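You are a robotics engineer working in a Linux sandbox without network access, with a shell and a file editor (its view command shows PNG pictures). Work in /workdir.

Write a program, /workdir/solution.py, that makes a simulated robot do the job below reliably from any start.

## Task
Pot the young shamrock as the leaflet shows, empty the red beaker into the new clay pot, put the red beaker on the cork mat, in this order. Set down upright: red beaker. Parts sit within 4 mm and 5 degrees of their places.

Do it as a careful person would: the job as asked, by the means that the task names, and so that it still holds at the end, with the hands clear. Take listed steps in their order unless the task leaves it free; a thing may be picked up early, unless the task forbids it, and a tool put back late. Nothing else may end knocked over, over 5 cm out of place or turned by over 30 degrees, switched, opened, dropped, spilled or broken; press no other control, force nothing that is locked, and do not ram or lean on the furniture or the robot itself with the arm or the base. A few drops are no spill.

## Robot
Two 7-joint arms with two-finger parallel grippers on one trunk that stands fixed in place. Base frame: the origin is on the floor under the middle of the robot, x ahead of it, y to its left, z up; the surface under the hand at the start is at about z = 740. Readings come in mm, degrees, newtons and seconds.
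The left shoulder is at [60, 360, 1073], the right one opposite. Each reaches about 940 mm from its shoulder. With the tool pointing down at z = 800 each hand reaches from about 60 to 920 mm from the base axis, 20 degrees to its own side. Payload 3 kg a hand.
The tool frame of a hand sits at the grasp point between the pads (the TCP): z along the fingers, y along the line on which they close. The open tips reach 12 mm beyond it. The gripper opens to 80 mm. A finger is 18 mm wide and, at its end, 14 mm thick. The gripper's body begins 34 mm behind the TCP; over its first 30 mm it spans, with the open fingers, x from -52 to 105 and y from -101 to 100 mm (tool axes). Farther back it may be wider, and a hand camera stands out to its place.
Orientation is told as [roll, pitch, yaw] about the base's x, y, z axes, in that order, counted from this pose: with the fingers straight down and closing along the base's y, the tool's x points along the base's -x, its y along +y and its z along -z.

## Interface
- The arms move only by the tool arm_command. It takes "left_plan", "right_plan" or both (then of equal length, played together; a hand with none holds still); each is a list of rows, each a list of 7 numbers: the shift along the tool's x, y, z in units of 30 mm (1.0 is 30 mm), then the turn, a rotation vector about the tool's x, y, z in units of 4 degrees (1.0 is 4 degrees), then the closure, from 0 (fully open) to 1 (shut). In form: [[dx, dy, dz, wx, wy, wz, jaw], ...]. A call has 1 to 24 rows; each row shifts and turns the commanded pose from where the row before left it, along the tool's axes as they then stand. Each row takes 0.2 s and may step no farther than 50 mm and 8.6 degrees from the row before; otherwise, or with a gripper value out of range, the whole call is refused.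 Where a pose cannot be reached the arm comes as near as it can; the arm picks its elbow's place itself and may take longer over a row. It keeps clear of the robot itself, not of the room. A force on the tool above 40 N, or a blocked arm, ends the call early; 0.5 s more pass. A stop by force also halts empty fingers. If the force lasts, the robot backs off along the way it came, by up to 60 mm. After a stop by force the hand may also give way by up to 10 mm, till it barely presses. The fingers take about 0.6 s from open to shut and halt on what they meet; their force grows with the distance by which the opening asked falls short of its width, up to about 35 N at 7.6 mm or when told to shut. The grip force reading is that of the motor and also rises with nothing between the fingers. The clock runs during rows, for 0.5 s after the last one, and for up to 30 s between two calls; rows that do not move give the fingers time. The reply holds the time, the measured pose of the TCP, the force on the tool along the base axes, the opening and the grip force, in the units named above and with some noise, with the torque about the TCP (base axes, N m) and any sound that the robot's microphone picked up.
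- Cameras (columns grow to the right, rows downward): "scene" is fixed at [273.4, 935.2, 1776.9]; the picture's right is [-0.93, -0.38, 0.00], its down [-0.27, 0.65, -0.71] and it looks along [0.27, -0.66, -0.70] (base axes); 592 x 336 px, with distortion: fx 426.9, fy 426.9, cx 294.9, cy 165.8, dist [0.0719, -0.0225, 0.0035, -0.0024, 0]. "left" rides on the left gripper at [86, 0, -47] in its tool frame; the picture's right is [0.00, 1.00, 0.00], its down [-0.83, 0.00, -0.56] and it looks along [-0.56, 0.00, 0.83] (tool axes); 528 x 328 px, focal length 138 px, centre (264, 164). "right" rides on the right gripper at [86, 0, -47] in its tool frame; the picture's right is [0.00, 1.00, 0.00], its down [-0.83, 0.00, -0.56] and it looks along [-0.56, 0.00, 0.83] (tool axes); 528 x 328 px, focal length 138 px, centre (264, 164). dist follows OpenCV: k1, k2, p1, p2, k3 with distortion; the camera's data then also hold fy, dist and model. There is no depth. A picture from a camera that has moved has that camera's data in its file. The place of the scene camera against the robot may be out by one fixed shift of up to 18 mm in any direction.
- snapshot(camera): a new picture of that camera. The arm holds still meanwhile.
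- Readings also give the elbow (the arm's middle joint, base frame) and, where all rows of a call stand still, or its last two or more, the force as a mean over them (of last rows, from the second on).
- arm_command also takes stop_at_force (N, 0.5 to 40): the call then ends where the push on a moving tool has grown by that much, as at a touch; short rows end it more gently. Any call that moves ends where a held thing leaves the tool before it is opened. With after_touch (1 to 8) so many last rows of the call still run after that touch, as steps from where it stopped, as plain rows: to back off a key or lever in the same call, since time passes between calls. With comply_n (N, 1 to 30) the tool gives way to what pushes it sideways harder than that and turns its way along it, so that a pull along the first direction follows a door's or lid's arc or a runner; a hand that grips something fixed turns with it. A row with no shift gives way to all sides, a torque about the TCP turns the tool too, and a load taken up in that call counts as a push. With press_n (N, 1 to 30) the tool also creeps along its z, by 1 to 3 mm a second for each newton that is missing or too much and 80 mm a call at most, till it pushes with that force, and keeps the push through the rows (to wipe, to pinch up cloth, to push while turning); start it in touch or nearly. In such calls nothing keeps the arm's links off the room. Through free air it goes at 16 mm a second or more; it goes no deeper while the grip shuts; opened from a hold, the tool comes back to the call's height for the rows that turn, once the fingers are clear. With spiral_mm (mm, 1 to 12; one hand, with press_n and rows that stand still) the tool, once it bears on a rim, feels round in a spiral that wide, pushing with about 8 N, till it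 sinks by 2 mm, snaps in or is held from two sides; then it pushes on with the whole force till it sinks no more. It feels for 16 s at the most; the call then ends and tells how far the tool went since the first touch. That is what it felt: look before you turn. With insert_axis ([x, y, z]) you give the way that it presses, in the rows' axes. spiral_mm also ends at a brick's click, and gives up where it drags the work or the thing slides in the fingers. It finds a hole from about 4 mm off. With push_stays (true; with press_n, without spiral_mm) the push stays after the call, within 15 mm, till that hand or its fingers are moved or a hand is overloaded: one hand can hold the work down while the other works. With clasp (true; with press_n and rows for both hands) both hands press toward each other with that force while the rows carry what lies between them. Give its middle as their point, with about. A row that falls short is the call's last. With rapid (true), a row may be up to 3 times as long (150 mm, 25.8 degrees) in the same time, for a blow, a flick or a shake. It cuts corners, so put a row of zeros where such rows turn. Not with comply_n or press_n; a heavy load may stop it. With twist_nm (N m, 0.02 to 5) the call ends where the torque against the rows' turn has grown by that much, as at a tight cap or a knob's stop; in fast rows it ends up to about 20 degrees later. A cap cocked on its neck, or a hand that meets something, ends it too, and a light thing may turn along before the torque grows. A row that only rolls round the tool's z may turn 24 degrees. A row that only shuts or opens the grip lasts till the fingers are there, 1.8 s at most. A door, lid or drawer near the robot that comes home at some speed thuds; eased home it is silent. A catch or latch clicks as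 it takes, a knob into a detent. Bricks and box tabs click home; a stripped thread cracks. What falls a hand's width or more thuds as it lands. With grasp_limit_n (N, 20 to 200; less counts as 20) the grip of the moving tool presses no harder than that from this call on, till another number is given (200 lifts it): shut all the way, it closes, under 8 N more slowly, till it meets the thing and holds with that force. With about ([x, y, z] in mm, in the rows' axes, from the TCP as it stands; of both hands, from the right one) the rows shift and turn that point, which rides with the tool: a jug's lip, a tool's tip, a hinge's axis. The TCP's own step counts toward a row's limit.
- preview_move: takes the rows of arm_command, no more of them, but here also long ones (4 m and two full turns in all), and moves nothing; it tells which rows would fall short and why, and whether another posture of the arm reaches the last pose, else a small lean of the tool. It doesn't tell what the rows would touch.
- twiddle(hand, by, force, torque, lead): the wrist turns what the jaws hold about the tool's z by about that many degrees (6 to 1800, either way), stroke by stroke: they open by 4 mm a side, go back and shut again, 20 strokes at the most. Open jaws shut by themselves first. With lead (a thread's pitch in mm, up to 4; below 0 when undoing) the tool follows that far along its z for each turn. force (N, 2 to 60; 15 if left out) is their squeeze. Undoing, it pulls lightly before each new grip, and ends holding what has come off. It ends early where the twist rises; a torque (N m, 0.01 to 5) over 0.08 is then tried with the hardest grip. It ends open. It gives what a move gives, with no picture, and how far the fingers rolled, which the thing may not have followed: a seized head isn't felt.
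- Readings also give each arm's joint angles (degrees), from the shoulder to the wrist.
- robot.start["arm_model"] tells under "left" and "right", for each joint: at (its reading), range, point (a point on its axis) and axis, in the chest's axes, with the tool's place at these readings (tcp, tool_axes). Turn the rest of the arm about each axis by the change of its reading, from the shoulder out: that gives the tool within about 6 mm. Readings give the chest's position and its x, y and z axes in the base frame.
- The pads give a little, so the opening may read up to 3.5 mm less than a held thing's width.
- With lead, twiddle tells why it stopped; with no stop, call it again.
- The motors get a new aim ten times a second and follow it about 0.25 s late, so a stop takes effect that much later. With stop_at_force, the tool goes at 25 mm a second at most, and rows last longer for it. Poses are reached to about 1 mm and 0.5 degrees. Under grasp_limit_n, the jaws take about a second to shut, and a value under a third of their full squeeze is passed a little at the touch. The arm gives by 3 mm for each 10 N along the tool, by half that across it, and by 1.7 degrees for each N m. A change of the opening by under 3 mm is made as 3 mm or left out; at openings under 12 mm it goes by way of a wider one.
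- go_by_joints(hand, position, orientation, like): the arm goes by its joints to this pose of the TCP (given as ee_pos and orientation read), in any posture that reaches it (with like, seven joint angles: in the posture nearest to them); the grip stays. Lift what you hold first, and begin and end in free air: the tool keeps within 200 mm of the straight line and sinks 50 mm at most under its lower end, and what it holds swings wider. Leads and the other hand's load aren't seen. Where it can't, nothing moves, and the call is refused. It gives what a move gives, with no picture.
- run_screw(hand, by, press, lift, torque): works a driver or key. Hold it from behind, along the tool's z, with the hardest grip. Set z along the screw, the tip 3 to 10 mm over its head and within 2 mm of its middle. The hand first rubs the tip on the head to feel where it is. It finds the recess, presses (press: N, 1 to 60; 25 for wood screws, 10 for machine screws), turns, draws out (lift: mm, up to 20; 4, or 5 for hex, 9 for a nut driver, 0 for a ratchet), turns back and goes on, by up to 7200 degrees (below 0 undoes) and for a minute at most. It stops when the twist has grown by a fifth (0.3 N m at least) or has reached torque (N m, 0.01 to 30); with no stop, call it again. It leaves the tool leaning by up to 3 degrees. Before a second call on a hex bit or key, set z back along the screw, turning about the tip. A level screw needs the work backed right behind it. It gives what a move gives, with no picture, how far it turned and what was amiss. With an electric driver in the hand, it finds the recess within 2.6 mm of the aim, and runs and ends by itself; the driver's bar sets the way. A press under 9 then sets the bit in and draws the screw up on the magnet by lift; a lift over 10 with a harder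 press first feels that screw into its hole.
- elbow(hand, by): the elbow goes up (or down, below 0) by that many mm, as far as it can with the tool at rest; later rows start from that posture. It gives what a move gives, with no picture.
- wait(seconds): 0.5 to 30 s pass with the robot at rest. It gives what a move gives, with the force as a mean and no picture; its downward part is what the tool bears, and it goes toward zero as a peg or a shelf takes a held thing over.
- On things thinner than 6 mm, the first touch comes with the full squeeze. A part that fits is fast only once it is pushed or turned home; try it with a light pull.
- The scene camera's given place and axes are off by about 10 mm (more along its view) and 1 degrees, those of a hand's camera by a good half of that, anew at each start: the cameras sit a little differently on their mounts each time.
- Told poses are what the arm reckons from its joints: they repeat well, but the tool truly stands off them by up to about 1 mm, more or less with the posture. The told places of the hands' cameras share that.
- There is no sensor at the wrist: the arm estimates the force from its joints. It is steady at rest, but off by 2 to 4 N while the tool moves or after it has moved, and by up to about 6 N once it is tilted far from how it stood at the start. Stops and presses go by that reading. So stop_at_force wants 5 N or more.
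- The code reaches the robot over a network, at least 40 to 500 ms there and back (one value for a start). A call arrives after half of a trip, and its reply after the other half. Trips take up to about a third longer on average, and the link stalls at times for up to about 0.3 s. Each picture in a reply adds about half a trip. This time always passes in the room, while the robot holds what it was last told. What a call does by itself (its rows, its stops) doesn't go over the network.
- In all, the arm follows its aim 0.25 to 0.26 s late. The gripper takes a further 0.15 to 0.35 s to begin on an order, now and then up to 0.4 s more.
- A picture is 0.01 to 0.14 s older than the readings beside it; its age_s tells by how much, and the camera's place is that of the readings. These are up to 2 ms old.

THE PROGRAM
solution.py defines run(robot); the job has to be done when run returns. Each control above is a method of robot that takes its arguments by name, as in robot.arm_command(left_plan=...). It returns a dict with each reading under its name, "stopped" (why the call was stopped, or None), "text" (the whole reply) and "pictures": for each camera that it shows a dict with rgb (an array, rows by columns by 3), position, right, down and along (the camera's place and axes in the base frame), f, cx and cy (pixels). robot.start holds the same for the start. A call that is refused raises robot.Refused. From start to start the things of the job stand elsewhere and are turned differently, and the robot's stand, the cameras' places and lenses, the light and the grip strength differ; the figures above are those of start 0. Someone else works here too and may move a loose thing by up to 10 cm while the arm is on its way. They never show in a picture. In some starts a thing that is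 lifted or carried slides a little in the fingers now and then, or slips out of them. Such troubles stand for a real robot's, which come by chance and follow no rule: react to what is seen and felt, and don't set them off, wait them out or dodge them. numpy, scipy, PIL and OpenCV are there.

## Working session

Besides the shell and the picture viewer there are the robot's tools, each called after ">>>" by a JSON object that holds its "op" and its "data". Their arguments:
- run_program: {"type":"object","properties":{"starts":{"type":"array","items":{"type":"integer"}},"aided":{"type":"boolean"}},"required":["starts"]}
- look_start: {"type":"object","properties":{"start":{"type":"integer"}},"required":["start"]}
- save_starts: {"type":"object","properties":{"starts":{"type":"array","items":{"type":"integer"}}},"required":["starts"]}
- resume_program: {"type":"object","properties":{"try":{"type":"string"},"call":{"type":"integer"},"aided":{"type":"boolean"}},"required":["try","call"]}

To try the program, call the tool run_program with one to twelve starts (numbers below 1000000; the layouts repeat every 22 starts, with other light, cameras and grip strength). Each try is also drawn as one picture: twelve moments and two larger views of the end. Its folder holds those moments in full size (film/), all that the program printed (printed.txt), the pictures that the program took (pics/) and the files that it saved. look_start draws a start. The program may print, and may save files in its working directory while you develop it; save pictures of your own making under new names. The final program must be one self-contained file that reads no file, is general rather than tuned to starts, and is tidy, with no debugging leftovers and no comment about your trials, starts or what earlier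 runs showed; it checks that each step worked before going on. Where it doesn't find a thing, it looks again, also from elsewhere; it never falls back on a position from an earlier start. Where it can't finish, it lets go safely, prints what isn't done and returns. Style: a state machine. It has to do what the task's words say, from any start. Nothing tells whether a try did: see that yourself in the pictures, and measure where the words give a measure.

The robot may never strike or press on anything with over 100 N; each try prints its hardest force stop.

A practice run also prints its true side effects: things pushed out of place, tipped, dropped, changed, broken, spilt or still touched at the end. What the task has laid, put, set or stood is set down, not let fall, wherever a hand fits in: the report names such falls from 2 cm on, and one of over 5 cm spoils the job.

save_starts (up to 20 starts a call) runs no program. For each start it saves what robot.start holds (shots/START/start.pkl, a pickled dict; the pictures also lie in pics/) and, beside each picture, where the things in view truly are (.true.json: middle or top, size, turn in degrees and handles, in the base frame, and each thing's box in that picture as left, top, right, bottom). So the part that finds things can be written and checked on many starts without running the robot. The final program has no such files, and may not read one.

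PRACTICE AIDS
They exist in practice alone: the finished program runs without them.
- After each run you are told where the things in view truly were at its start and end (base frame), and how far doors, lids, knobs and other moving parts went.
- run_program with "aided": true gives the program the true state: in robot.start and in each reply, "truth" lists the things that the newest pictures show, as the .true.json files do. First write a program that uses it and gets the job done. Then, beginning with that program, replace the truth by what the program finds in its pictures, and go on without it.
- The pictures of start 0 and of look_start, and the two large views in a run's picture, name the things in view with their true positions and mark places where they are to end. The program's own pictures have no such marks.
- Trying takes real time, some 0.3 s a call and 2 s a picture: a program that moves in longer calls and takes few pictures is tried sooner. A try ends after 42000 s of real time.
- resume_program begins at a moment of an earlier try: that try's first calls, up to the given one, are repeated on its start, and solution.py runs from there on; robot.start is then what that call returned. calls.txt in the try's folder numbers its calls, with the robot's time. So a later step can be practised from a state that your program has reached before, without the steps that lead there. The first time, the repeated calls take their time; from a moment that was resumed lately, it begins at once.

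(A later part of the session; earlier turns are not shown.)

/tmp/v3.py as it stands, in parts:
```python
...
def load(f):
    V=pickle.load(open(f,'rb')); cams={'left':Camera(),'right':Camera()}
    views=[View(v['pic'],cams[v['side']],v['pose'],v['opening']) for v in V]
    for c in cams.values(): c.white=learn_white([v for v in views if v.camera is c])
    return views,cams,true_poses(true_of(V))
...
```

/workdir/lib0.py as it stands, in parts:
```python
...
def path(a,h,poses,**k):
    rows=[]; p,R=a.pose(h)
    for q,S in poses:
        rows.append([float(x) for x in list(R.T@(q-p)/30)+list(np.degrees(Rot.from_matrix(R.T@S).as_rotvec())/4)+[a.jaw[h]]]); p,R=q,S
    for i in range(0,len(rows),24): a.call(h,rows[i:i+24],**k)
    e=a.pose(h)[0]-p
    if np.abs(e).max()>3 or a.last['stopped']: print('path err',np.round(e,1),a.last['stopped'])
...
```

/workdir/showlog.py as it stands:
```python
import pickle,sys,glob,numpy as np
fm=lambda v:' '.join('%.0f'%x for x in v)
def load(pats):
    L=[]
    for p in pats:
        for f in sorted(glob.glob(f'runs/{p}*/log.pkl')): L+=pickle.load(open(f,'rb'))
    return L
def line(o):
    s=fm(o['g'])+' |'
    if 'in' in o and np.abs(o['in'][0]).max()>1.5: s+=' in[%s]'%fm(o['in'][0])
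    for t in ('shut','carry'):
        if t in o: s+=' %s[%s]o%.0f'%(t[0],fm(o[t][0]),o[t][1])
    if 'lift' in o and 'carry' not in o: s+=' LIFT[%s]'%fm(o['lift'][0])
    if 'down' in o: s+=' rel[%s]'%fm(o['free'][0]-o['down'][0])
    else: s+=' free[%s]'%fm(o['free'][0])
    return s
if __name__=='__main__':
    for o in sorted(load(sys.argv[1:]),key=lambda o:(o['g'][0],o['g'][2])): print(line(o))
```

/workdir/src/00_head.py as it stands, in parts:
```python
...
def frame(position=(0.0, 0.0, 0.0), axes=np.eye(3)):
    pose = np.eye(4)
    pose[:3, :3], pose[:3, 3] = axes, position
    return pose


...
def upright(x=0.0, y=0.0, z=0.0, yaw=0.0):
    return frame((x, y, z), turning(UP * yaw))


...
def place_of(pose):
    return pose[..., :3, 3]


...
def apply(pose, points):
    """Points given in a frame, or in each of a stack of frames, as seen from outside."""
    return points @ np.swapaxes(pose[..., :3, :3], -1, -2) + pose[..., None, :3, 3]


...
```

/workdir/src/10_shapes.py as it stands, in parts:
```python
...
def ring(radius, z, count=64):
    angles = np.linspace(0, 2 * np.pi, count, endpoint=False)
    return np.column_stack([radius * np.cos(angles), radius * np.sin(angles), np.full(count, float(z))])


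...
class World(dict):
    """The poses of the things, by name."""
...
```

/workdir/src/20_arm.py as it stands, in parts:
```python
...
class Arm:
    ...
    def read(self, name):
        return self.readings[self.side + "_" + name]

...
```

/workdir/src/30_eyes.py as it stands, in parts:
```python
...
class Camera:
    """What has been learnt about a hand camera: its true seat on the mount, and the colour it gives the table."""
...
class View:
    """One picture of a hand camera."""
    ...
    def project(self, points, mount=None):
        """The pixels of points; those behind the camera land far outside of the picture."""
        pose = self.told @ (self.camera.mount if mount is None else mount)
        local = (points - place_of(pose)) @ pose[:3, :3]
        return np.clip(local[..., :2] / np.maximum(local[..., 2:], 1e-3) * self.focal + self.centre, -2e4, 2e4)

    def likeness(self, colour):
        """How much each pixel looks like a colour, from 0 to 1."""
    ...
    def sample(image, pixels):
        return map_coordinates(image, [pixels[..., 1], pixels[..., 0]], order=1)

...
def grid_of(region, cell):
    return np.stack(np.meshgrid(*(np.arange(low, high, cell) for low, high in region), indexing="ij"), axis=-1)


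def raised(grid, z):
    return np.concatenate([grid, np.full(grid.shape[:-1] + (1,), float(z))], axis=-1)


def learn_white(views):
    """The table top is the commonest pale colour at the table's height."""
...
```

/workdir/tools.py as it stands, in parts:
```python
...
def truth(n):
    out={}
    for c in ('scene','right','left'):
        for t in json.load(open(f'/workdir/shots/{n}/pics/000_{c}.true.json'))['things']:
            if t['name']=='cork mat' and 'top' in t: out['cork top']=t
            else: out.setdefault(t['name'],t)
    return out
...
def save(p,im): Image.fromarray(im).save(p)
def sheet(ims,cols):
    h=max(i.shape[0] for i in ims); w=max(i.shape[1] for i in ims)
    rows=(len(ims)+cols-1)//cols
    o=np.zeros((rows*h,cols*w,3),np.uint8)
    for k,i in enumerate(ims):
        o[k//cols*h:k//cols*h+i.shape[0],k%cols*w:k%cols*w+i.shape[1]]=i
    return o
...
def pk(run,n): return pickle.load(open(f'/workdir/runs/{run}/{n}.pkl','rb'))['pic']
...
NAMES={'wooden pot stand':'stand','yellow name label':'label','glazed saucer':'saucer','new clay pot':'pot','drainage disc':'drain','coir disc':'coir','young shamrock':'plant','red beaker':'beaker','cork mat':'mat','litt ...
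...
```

```bash
cd /workdir; cat > /tmp/lay.py <<'E'
import sys; sys.path.insert(0,'/workdir')
from tools import *
for n in range(22):
    T=truth(n)
    print(n,' '.join('%s(%d,%d,%d)'%(NAMES[k][:4],t['centre'][0],t['centre'][1],t['yaw']) for k,t in T.items() if k in NAMES))
T=truth(0)
for k,t in T.items(): print(k,t)
E
python3 /tmp/lay.py; cat lib0.py | head -120
```

```text
0 stan(799,-62,-110) labe(611,-185,-66) sauc(638,170,-9) pot(815,155,-90) drai(842,308,-101) coir(613,445,102) plan(736,-259,-36) beak(878,-312,-62) bloc(611,-185,-66) mat(658,-388,8)
1 stan(815,-55,-97) labe(632,-222,-104) sauc(592,110,177) pot(826,201,-81) drai(592,293,-47) coir(780,340,86) plan(804,-223,8) beak(842,-348,-130) bloc(632,-222,-104) mat(652,-360,30)
2 stan(787,32,7) labe(623,-75,-109) sauc(629,288,36) pot(857,389,113) drai(569,468,135) coir(691,504,-70) plan(805,-151,12) beak(783,-391,35) mat(647,-246,-43) bloc(623,-75,-109)
3 stan(741,20,-89) labe(632,-127,-100) sauc(639,271,-81) pot(852,247,-76) drai(782,441,-102) coir(615,434,7) plan(670,-422,180) beak(753,-165,157)
4 stan(677,42,-63) labe(623,-138,-99) sauc(651,270,-168) pot(854,396,87) drai(583,439,-116) coir(717,411,50) plan(745,-314,125) beak(787,-162,85) bloc(623,-138,-99) mat(589,-290,-87)
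5 stan(825,-74,-103) labe(619,-177,-100) sauc(604,239,-179) pot(765,288,89) drai(590,386,-158) coir(742,449,-146) plan(622,-1,142) beak(863,-316,91) bloc(619,-177,-100) mat(653,-369,-50)
6 stan(777,-128,170) labe(591,-256,-67) sauc(579,125,49) pot(823,127,-66) drai(587,-81,-30) coir(802,365,-135) plan(851,-303,-164) beak(774,-474,117) mat(608,-420,-1) bloc(591,-256,-67)
7 stan(790,17,-84) labe(616,-98,-112) sauc(758,406,171) pot(734,223,-177) drai(604,92,88) coir(615,495,-107) plan(840,-154,45) beak(663,-397,152) mat(588,-211,91) bloc(616,-98,-112)
8 stan(644,-73,-92) labe(609,-264,-98) sauc(855,298,-52) pot(633,181,176) drai(805,76,131) coir(857,-25,-115) plan(901,-130,-116) beak(705,-257,-72) bloc(609,-264,-98)
9 stan(608,9,-2) labe(612,-154,-101) sauc(620,215,-87) pot(828,218,-86) drai(716,345,-166) coir(884,352,17) plan(746,82,-90) beak(750,-309,-45) bloc(612,-154,-101)
10 stan(811,-81,-161) labe(648,-86,-95) sauc(614,257,-95) pot(815,276,168) drai(599,392,75) coir(842,442,24) plan(781,-320,138) beak(557,-79,-76)
11 stan(816,-64,-80) labe(618,-166,-115) sauc(624,147,-173) pot(834,158,-66) drai(648,360,-155) coir(553,382,111) plan(774,-291,130) beak(779,-395,159) mat(638,-369,-94) bloc(618,-166,-115)
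12 stan(731,28,70) labe(681,-157,-85) sauc(685,309,-176) pot(851,290,89) drai(594,445,-104) coir(731,514,-168) plan(795,-197,-58) beak(770,-323,75)
13 stan(805,-172,-81) labe(606,-288,-100) sauc(623,104,-31) pot(827,35,-6) drai(653,277,17) coir(869,288,35) plan(762,-368,-156) beak(850,-505,160)
14 stan(766,-48,-84) labe(688,-228,-119) sauc(612,168,-167) pot(809,149,-88) drai(611,332,127) coir(835,313,22) plan(822,-199,78) beak(800,-322,32) mat(642,-393,-178) bloc(688,-228,-119)
15 stan(812,-82,-110) labe(609,-144,-70) sauc(604,166,111) pot(829,148,-73) drai(755,321,152) coir(630,384,109) plan(803,-316,89) beak(762,-401,75) bloc(609,-144,-70) mat(651,-374,-86)
16 stan(788,-122,-96) labe(641,-301,-118) sauc(627,153,59) pot(835,89,-17) drai(599,312,-96) coir(852,261,-57) plan(611,-178,-173) beak(862,-295,-178) bloc(641,-301,-118)
17 stan(769,-23,-91) labe(627,-185,-111) sauc(648,228,-1) pot(867,312,82) drai(642,467,-122) coir(774,154,-65) plan(823,-156,-2) beak(572,-20,-14) bloc(627,-185,-111) mat(729,-318,124)
18 stan(814,-247,-133) labe(640,-245,-90) sauc(633,99,-139) pot(841,67,111) drai(772,415,-7) coir(633,260,78) plan(563,-259,-8) beak(588,-89,-42) mat(605,-371,-87)
19 stan(766,30,-2) labe(616,-68,-73) sauc(581,285,-114) pot(802,271,-66) drai(566,469,144) coir(919,421,4) plan(877,-241,70) beak(754,-204,-40)
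20 stan(770,21,105) labe(630,-148,-67) sauc(631,238,103) pot(842,262,-101) drai(567,405,18) coir(696,391,-16) plan(827,-150,113) beak(718,-236,0) mat(608,-316,-79) bloc(630,-148,-67)
21 stan(764,-71,-89) labe(631,-218,-63) sauc(657,156,-86) pot(839,196,-105) drai(592,296,154) coir(905,375,-97) plan(779,-325,-88) beak(744,-236,-176)
wooden pot stand {'name': 'wooden pot stand', 'centre': [799.0, -62.0, 750.0], 'size': [176.0, 208.0, 21.0], 'yaw': -110.0, 'tilt': 0, 'foot_top_z': [740.0, 761.0], 'box': [226, 123, 304, 180]}
yellow name label {'name': 'yellow name label', 'centre': [611.0, -185.0, 769.0], 'size': [56.0, 4.0, 44.0], 'yaw': -66.0, 'tilt': 0, 'foot_top_z': [747.0, 791.0], 'box': [327, 129, 329, 145]}
glazed saucer {'name': 'glazed saucer', 'centre': [638.0, 170.0, 753.0], 'size': [143.0, 143.0, 27.0], 'yaw': -9.0, 'tilt': 0, 'foot_top_z': [740.0, 767.0], 'box': [256, 190, 304, 230]}
new clay pot {'name': 'new clay pot', 'centre': [815.0, 155.0, 783.0], 'size': [142.0, 142.0, 86.0], 'yaw': -90.0, 'tilt': 0, 'foot_top_z': [740.0, 826.0], 'box': [205, 158, 253, 204]}
drainage disc {'name': 'drainage disc', 'centre': [842.0, 308.0, 746.0], 'size': [56.0, 56.0, 12.0], 'yaw': -101.0, 'tilt': 0, 'foot_top_z': [740.0, 752.0], 'box': [187, 216, 207, 233]}
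coir disc {'name': 'coir disc', 'centre': [613.0, 445.0, 747.0], 'size': [56.0, 56.0, 13.0], 'yaw': 102.0, 'tilt': 0, 'foot_top_z': [740.0, 753.0], 'box': [234, 280, 256, 303]}
young shamrock {'name': 'young shamrock', 'centre': [736.0, -259.0, 763.0], 'size': [55.0, 55.0, 46.0], 'yaw': -36.0, 'tilt': 0, 'foot_top_z': [740.0, 786.0], 'box': [296, 110, 310, 128]}
red beaker {'name': 'red beaker', 'centre': [878.0, -312.0, 810.0], 'size': [60.0, 58.0, 140.0], 'yaw': -62.0, 'tilt': 0, 'foot_top_z': [740.0, 880.0], 'box': [265, 73, 282, 111]}
cork top {'name': 'cork mat', 'top': [658.0, -388.0, 745.0], 'size': [100.0, 100.0], 'yaw': 8.0}
fourth young leaf tuft {'name': 'fourth young leaf tuft', 'centre': [711.0, -267.0, 836.0], 'moves': 'turns', 'axis': [0.29, -0.96, 0.0], 'pivot': [728.0, -262.0, 788.0], 'now': 0.0, 'shut_open': [-45.0, 60.0]}
third young leaf tuft {'name': 'third young leaf tuft', 'centre': [720.0, -239.0, 838.0], 'moves': 'turns', 'axis': [-0.82, -0.57, 0.0], 'pivot': [732.0, -253.0, 788.0], 'now': 0.0, 'shut_open': [-45.0, 60.0], 'box': [300, 102, 310, 119]}
fifth young leaf tuft {'name': 'fifth young leaf tuft', 'centre': [735.0, -287.0, 834.0], 'moves': 'turns', 'axis': [1.0, -0.02, 0.0], 'pivot': [736.0, -267.0, 788.0], 'now': 0.0, 'shut_open': [-45.0, 60.0]}
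second young leaf tuft {'name': 'second young leaf tuft', 'centre': [752.0, -237.0, 834.0], 'moves': 'turns', 'axis': [-0.8, 0.6, 0.0], 'pivot': [741.0, -253.0, 788.0], 'now': 0.0, 'shut_open': [-45.0, 60.0], 'box': [290, 98, 302, 115]}
first young leaf tuft {'name': 'first young leaf tuft', 'centre': [764.0, -270.0, 830.0], 'moves': 'turns', 'axis': [0.33, 0.95, 0.0], 'pivot': [744.0, -262.0, 788.0], 'now': 0.0, 'shut_open': [-45.0, 60.0], 'box': [291, 96, 302, 114]}
little label block {'name': 'little label block', 'centre': [611.0, -185.0, 750.0], 'size': [68.0, 50.0, 21.0], 'yaw': -66.0, 'tilt': 0, 'foot_top_z': [740.0, 761.0], 'box': [320, 134, 336, 151]}
cork mat {'name': 'cork mat', 'centre': [658.0, -388.0, 743.0], 'size': [110.0, 110.0, 6.0], 'yaw': 8.0, 'tilt': 0, 'foot_top_z': [740.0, 746.0], 'box': [317, 99, 349, 121]}
import numpy as np, pickle
from scipy.spatial.transform import Rotation as Rot
R0=np.diag([-1.,1,-1])
def ori(r=0,p=0,y=0): return Rot.from_euler('xyz',[r,p,y],degrees=True).as_matrix()@R0
class A:
    def __init__(s,robot):
        s.r=robot; s.last=robot.start; s.jaw={'left':0.,'right':0.}
        for h in s.jaw:
            o=s.last[h+'_opening']; s.jaw[h]=0. if o>79 else 1.
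        s.verbose=False
    def pose(s,h): return np.array(s.last[h+'_ee_pos'],float), ori(*s.last[h+'_orientation'])
    def rows(s,h,p1,R1,step=35,turn=7,n=None):
        p0,Ra=s.pose(h); p1=np.array(p1,float)
        w=Rot.from_matrix(Ra.T@R1).as_rotvec()
        n=n or int(max(1,np.ceil(np.linalg.norm(p1-p0)/step),np.ceil(np.degrees(np.linalg.norm(w))/turn)))
        out=[]; R=Ra
        for i in range(n):
            out.append(list(R.T@(p1-p0)/n/30)+list(np.degrees(w)/n/4)+[s.jaw[h]])
            R=R@Rot.from_rotvec(w/n).as_matrix()
        return [[float(x) for x in r] for r in out]
    def call(s,h,rows,**k):
        s.last=s.r.arm_command(**{h+'_plan':rows},**k); return s.last
    def move(s,h,p1,R1,step=35,turn=7,**k):
        rows=s.rows(h,p1,R1,step,turn)
        for i in range(0,len(rows),24):
            r=s.call(h,rows[i:i+24],**k)
            if r['stopped']: break
        p,R=s.pose(h)
        print(h[0],np.round(p1),'err',np.round(p-p1,1),round(np.degrees(Rot.from_matrix(R.T@R1).magnitude()),1),(r['stopped'] or '')[:18],'F',r[h+'_contact_force'],'open',r[h+'_opening']) if (r['stopped'] or np.abs(p-p1).max()>3 or s.verbose) else 0
        return r
    def grip(s,h,mm,**k):
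        s.jaw[h]=float(1-mm/80)
        r=s.call(h,[[0]*6+[s.jaw[h]]],**k)
        print(h,'grip',mm,r[h+'_opening'],r[h+'_grasp_force'],r[h+'_contact_force'],r['stopped']); return r
    def snap(s,c,name=None):
        r=s.r.snapshot(camera=c); p=r['pictures'][c]
        if name: pickle.dump(dict(pic=p,reading={k:v for k,v in r.items() if k!='pictures'}),open(name+'.pkl','wb'))
        return p
    def look(s,h,target,dist,R,name=None):
        cam=np.array(target,float)-R@np.array([-.5633,0,.8262])*dist
        s.move(h,cam-R@np.array([86,0,-47.]),R); return s.snap(h,name)
    def T(s,name,cam=None,pic=None):
        if cam:
            r=s.r.snapshot(camera=cam)
            if pic: pickle.dump(dict(pic=r['pictures'][cam],reading={k:v for k,v in r.items() if k!='pictures'}),open(pic+'.pkl','wb'))
        else: r=s.r.start
        for t in r['truth']:
            if t['name']==name and 'centre' in t: return t
def rim(c,r,z,az,tilt,flip):
    a,t=np.radians([az,tilt]); e=np.array([np.cos(a),np.sin(a),0]); Z=np.array([0,0,1.])
    zt=-np.cos(t)*Z-np.sin(t)*e; yt=flip*(np.cos(t)*e-np.sin(t)*Z)
    return np.array([c[0],c[1],z])+r*e, np.c_[np.cross(yt,zt),yt,zt]
def recess(t):
    y=np.radians(t['yaw']); return np.array(t['centre'][:2])+16*np.array([-np.sin(y),np.cos(y)])
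def show(t): print('   TRUE',t and (t['name'],t['centre'],t.get('yaw'),t.get('tilt'),t.get('foot_top_z')))
Z=np.array([0,0,1.])
def slant(az,al,up):
    a,t=np.radians([az,al]); e=np.array([np.cos(a),np.sin(a),0])
    zt=np.sin(t)*e-np.cos(t)*Z; xt=(np.cos(t)*e+np.sin(t)*Z)*(1 if up else -1)
    return np.c_[xt,np.cross(zt,xt),zt]
def tufts(a,h,pic=None,tag=''):
    r=a.r.snapshot(camera=h)
    if pic: pickle.dump(dict(pic=r['pictures'][h]),open(pic+'.pkl','wb'))
    T=sorted([t for t in r['truth'] if 'tuft' in t['name']],key=lambda t:t['name'][:3]); P=[t for t in r['truth'] if t['name']=='young shamrock']
    print('  ',tag,P and (P[0]['centre'],P[0]['tilt']),[t['now'] for t in T]); return P and P[0]
def goj(a,h,p,R,like=None):
    e=Rot.from_matrix(R@R0).as_euler('xyz',degrees=True)
    k=dict(like=like) if like else {}
    a.last=a.r.go_by_joints(hand=h,position=[float(x) for x in p],orientation=[float(x) for x in e],**k)
class Chain:
    def __init__(s,m,chest,axes):
        C=np.array(axes,float).T; o=np.array(chest,float)
        s.at=np.radians(m['at']); s.lo,s.hi=np.radians(m['range']).T
        s.pt=np.array(m['point'])@C.T+o; s.ax=np.array(m['axis'])@C.T; s.ax/=np.linalg.norm(s.ax,axis=1)[:,None]
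        s.tcp=C@m['tcp']+o; s.R=C@np.array(m['tool_axes']).T
        s.K=np.array([np.cross(np.eye(3),a) for a in s.ax]); s.K2=s.K@s.K
    def fk(s,q):
        n=len(q); R=np.tile(np.eye(3),(n,1,1)); t=np.zeros((n,3)); P=np.empty((n,7,3)); A=np.empty((n,7,3))
        for j in range(7):
            P[:,j]=R@s.pt[j]+t; A[:,j]=R@s.ax[j]; d=(q[:,j]-s.at[j])[:,None,None]
            R=R@(np.eye(3)+np.sin(d)*s.K[j]+(1-np.cos(d))*s.K2[j]); t=P[:,j]-R@s.pt[j]
        return R@s.tcp+t,R@s.R,P,A
    def ik(s,q,p,R,it=40,margin=3):
        q=q.copy(); m=np.radians(margin)
        for _ in range(it):
            p0,Ra,P,A=s.fk(q)
            e=np.c_[(p-p0)/300,Rot.from_matrix(R@Ra.transpose(0,2,1)).as_rotvec()]
            e*=np.minimum(1,.3/np.maximum(np.linalg.norm(e,axis=1),1e-9))[:,None]
            J=np.concatenate([np.cross(A,p0[:,None]-P)/300,A],2)
            dq=(J@np.linalg.solve(J.transpose(0,2,1)@J+2e-3*np.eye(6),e[...,None]))[...,0]
            q=np.clip(q+dq,s.lo+m,s.hi-m)
        p0,Ra,_,_=s.fk(q)
        return q,np.linalg.norm(p-p0,axis=1)+200*Rot.from_matrix(R@Ra.transpose(0,2,1)).magnitude()
def jump(a,h,p,R,seed=0):
    st=a.r.start
    if 'arm_model' not in st: st=MODEL
    if not hasattr(a,'ch'): a.ch={k:Chain(st['arm_model'][k],st['chest position'],st['chest axes']) for k in ('left','right')}
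    c=a.ch[h]; rng=np.random.default_rng(seed); q0=np.radians(a.last[h+'_joint angles'])
    Q=np.clip(q0+rng.normal(0,1,(200,7))*[.5,.5,.8,.5,1.5,1,2],c.lo,c.hi)
    Q,e=c.ik(Q,np.array(p,float),R,60); P=c.fk(Q)[2]
    m=np.minimum(Q-c.lo,c.hi-Q); m[:,5]=np.minimum(m[:,5],np.abs(Q[:,5]))
    cost=e*10+(1/np.maximum(m,.02)).sum(1)+np.abs(Q[:,2])*2-P[:,3,2]/100
    k=cost.argmin()
    goj(a,h,p,R,[float(x) for x in np.degrees(Q[k])])
def state(a,h,pic=None):
    r=a.r.snapshot(camera=h); T=r['truth']
    if pic: pickle.dump(dict(pic=r['pictures'][h]),open(pic+'.pkl','wb'))
    P=[t for t in T if t['name']=='young shamrock']
    if not P:
        T=a.r.snapshot(camera='scene')['truth']+T; P=[t for t in T if t['name']=='young shamrock']
    P=P[0]; D={t['name'][:3]:t['now'] for t in T if 'tuft' in t['name']}
    return np.array(P['centre']),P['yaw'],P['tilt'],np.array([D.get(k,np.nan) for k in ('fir','sec','thi','fou','fif')])
MODEL={'arm_model': {'left': {'at': [1.88, -4.94, -0.34, 118.98, -0.01, 65.99, 1.5], 'range': [[-164.0, 164.0], [-99.0, 99.0], [-164.0, 164.0], [6.0, 174.0], [-164.0, 164.0], [-33.0, 179.0], [-209.0, 119.0]], 'point': [[60.0, 360.0, 0.0], [60.0, 360.0, 0.0], [32.8, 360.9, 314.8], [115.0, 358.7, 321.9], [499.1, 348.3, 240.8], [499.1, 348.3, 240.8], [587.1, 345.9, 133.8]], 'axis': [[0.0, 0.0, -1.0], [0.0327, 0.9995, 0.0], [0.086, -0.0028, -0.9963], [0.0269, 0.9996, -0.0005], [-0.9129, 0.0248, 0.4074], [0.027, 0.9996, -0.0003], [0.0005, 0.0003, 1.0]], 'slides': [False, False, False, False, False, False, False], 'tcp': [587.0, 345.9, 33.8], 'tool_axes': [[-1.0, 0.0008, 0.0005], [0.0008, 1.0, -0.0003], [-0.0005, -0.0003, -1.0]]}, 'right': {'at': [8.05, 3.7, 4.84, 109.48, -0.34, 66.85, 13.01], 'range': [[-164.0, 164.0], [-99.0, 99.0], [-164.0, 164.0], [6.0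, 174.0], [-164.0, 164.0], [-33.0, 179.0], [-209.0, 119.0]], 'point': [[60.0, -360.0, 0.0], [60.0, -360.0, 0.0], [80.2, -357.1, 315.3], [160.5, -338.8, 310.0], [536.2, -252.4, 234.8], [536.2, -252.4, 234.8], [621.9, -232.6, 127.8]], 'axis': [[0.0, 0.0, 1.0], [-0.14, 0.9902, 0.0], [0.0639, 0.009, 0.9979], [-0.2229, 0.9748, 0.0055], [0.8957, 0.207, -0.3934], [-0.2252, 0.9743, -0.0001], [-0.0003, -0.0001, -1.0]], 'slides': [False, False, False, False, False, False, False], 'tcp': [621.8, -232.7, 27.8], 'tool_axes': [[-1.0, 0.0, 0.0003], [0.0, 1.0, -0.0001], [-0.0003, -0.0001, -1.0]]}}, 'chest position': [-0.1, 0.1, 1073.0], 'chest axes': [[1.0, -0.0002, 0.0], [0.0002, 1.0, 0.0], [0.0, 0.0, 1.0]]}
def jaw(a,h,mm,**k):
    a.jaw[h]=float(1-mm/80); return a.call(h,[[0]*6+[a.jaw[h]]],**k)
def light(a,h):
    for mm in (56.3,55.3,54.4,53.5,52.6,51.7,50.7):
        jaw(a,h,mm+4); r=jaw(a,h,mm); F=np.mean([a.r.wait(seconds=.5)[h+'_grasp_force'] for _ in range(4)])
        print('  jaw',mm,round(F,2),r['stopped'])
        if r['stopped']: return False
```

View /workdir/start0/pics/000_scene.png

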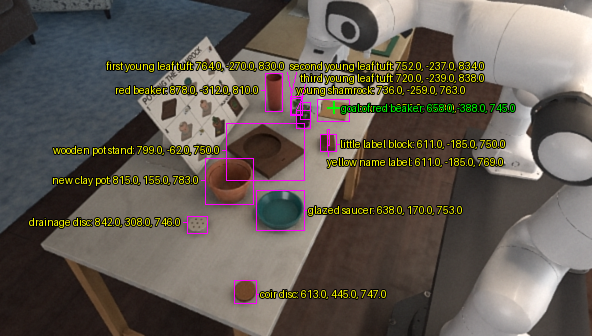

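```bash
cd /workdir; cat > /tmp/p1.py <<'E'
exec(open('/tmp/v3.py').read().split("if __name__")[0])
c4=pickle.load(open('tmp/cal4.pkl','rb')); print(c4)
ims=[]
for i in range(12):
    p=pk('019_start4','v%02d'%i); print(i,np.round(p['position']),np.round(p['along'],2))
    cam=Camera(); cam.white=np.array([150,150,150.]); v=View(p,cam,np.eye(4),80)
    g=raised(grid_of(((745-70,745+70),(-314-70,-314+70)),0.5),740+85)
    px=v.project(g).astype(np.float32)
    if i%3==0: ims.append(cv2.remap(p['rgb'],px,None,cv2.INTER_CUBIC)[::-1,::-1])
save('tmp/a.png',sheet(ims,4))
E
python3 /tmp/p1.py; cat showlog2.py; ls runs | tr '\n' ' '
```

```text
[-3.16484938  1.18388101  0.79294016 -0.01944441 -0.174607   -0.74690066]
0 [ 744. -312.  981.] [ 0. -0. -1.]
1 [ 745. -314.  981.] [-0. -0. -1.]
2 [ 745. -314.  982.] [ 0.01  0.   -1.  ]
3 [ 745. -314.  981.] [ 0.  0. -1.]
4 [ 746. -313.  981.] [-0.  0. -1.]
5 [ 745. -313.  981.] [-0.01 -0.   -1.  ]
6 [ 744. -313.  980.] [ 0. -0. -1.]
7 [ 744. -313.  980.] [-0. -0. -1.]
8 [ 744. -314.  982.] [ 0.  0. -1.]
9 [ 746. -314.  980.] [-0.01 -0.   -1.  ]
10 [ 744. -313.  981.] [-0. -0. -1.]
11 [ 745. -314.  981.] [ 0.  0. -1.]
from showlog import *
def short(o):
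    g=o['g']; s='k%d a%+3.0f b%2.0f r%2.0f z%2.0f l%+.0f'%(g[0],g[5],g[1],g[2],g[3]-800,g[4])
    if 'shut' not in o: return s+' -'
    if np.abs(o['in'][0]).max()>1.5: s+=' IN'
    d=o['shut'][0]; s+=' s%.0f y%+.0f o%.0f'%(np.hypot(*d[:2]),d[3],o['shut'][1])
    if 'down' in o:
        c=o['carry']; r=o['free'][0]-o['down'][0]; s+=' t%.0f do%.0f rel%.0f'%(c[0][4],o['shut'][1]-c[1],np.hypot(*r[:2]))
    else: s+=' FAIL'
    if 'stuck' in o: s+=' STUCK%d'%len(o['stuck'])
    if o['free'][0][4]>20: s+=' TIP'
    return s
if __name__=='__main__':
    L=[short(o) for o in sorted(load(sys.argv[1:]),key=lambda o:(o['g'][0],o['g'][5]))]; n=(len(L)+1)//2
    for i in range(n): print(L[i].ljust(56),L[i+n] if i+n<len(L) else '')
003_start0 004_start0 005_start0 006_start4 007_start4 008_start4 009_start4 010_start4 011_start4 012_start4 013_start4 014_start4 015_start4 016_start4 017_start4 018_start4 019_start4 020_start4 021_start4 022_start4 023_start26 023_start4 024_start26 024_start4 025_start48 025_start70 026_start4 027_start4 028_start4 029_start4 030_start4 031_start4 032_start4 033_start20 034_start1 034_start8 035_start110 035_start112 035_start115 035_start116 035_start117 035_start119 035_start120 035_start123 035_start127 035_start128 
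```

View /workdir/tmp/a.png

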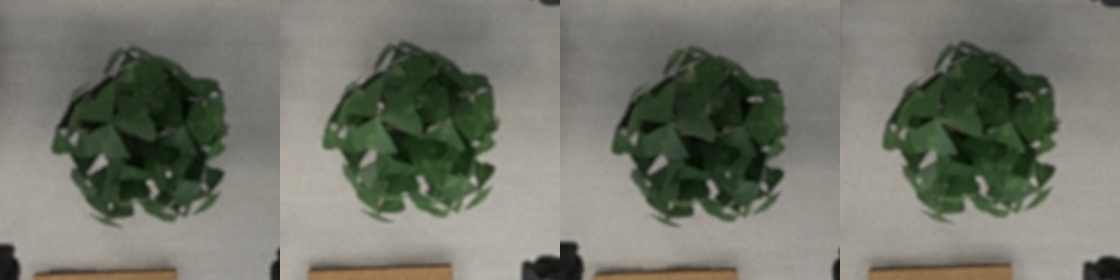

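```bash
cd /workdir; cat > /tmp/p2.py <<'E'
exec(open('/tmp/v3.py').read().split("if __name__")[0])
c4=pickle.load(open('tmp/cal4.pkl','rb'))
cam=Camera(); V=[]
for i in range(44):
    d=pickle.load(open('runs/019_start4/v%02d.pkl'%i,'rb')); p=d['pic']
    R=np.column_stack([p[k] for k in ('right','down','along')]); Rt=R@np.array([[0,1,0],[-.8262,0,-.5633],[-.5633,0,.8262]])
    V.append(View(p,cam,frame(np.array(p['position'])-Rt@[86,0,-47],Rt),80))
cam.white=learn_white(V[:12]); print(cam.white)
W=World(shamrock=upright(745,-314,740,125))
F=fit(V[12:],W,{'shamrock':RESTING},(6,4,3,2,1.5),(cam,)); print(F['shamrock'].support,np.round(place_of(F['shamrock'].pose),2),np.round(place_of(cam.mount),2))
c=place_of(F['shamrock'].pose)
def prof(v,c,yaw,n=72):
    pts=np.array([ring(r,80,n) for r in np.arange(28.25,56,0.5)])
    return 28+0.5*v.sample(v.likeness('leaves'),v.project(apply(upright(*c,yaw),pts))).sum(0)
P=np.array([prof(v,c,125,360) for v in V[:12]])
from scipy.ndimage import gaussian_filter1d as g
P=g(P,3,axis=1,mode='wrap')
H=np.fft.rfft(P,axis=1)/180
print(np.round(np.abs(H.mean(0))[:16],2)); print(np.round(H.std(0)[:16],2)); print(np.round(H[:,1],1))
m=P.mean(0); print(np.round(m[::10]).astype(int).tolist())
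for top in (6,8,10,14,18):
    h=H.mean(0).copy(); h[:2]=0; h[top+1:]=0; cc=np.fft.irfft(h*np.conj(h)); cc/=cc[0]
    print(top,[(k,round(cc[k],2)) for k in range(1,181) if cc[k]>cc[k-1] and cc[k]>cc[k+1]])
E
python3 /tmp/p2.py; python3 showlog2.py runs/02[345]* 2>&1 | grep -o 'k[14] .\{10,52\}' | sort | head -90 | cut -c1-54 | paste - - 
```

```text
[142.95782 139.41635 131.98746]
0.24577516531961793 [ 744.54 -313.15  740.  ] [-3.12  3.04 -4.19]
[82.66  1.55  0.97  0.62  0.61  3.18  0.87  0.83  0.82  0.38  0.36  0.53
  0.35  0.48  0.31  0.22]
[0.51 1.16 0.28 0.21 0.29 0.17 0.32 0.19 0.18 0.37 0.18 0.16 0.31 0.15
 0.2  0.18]
[ 0.1-1.6j -0.2-2.j  -1. -2.1j -1.7-1.6j -2. -0.9j  1. -0.9j  0.5-1.3j
 -0.2-2.2j -1.1-2.1j -1.4-1.7j  0.9-1.2j  1.2-0.8j]
[37, 43, 46, 47, 44, 36, 38, 40, 43, 44, 46, 45, 41, 39, 41, 43, 44, 45, 43, 42, 40, 40, 41, 42, 42, 42, 37, 35, 36, 39, 41, 43, 41, 44, 41, 38]
6 [(71, np.float32(0.75)), (144, np.float32(0.76))]
8 [(71, np.float32(0.6)), (144, np.float32(0.72))]
10 [(72, np.float32(0.59)), (144, np.float32(0.71))]
14 [(71, np.float32(0.56)), (143, np.float32(0.66))]
18 [(71, np.float32(0.52)), (143, np.float32(0.65))]
```

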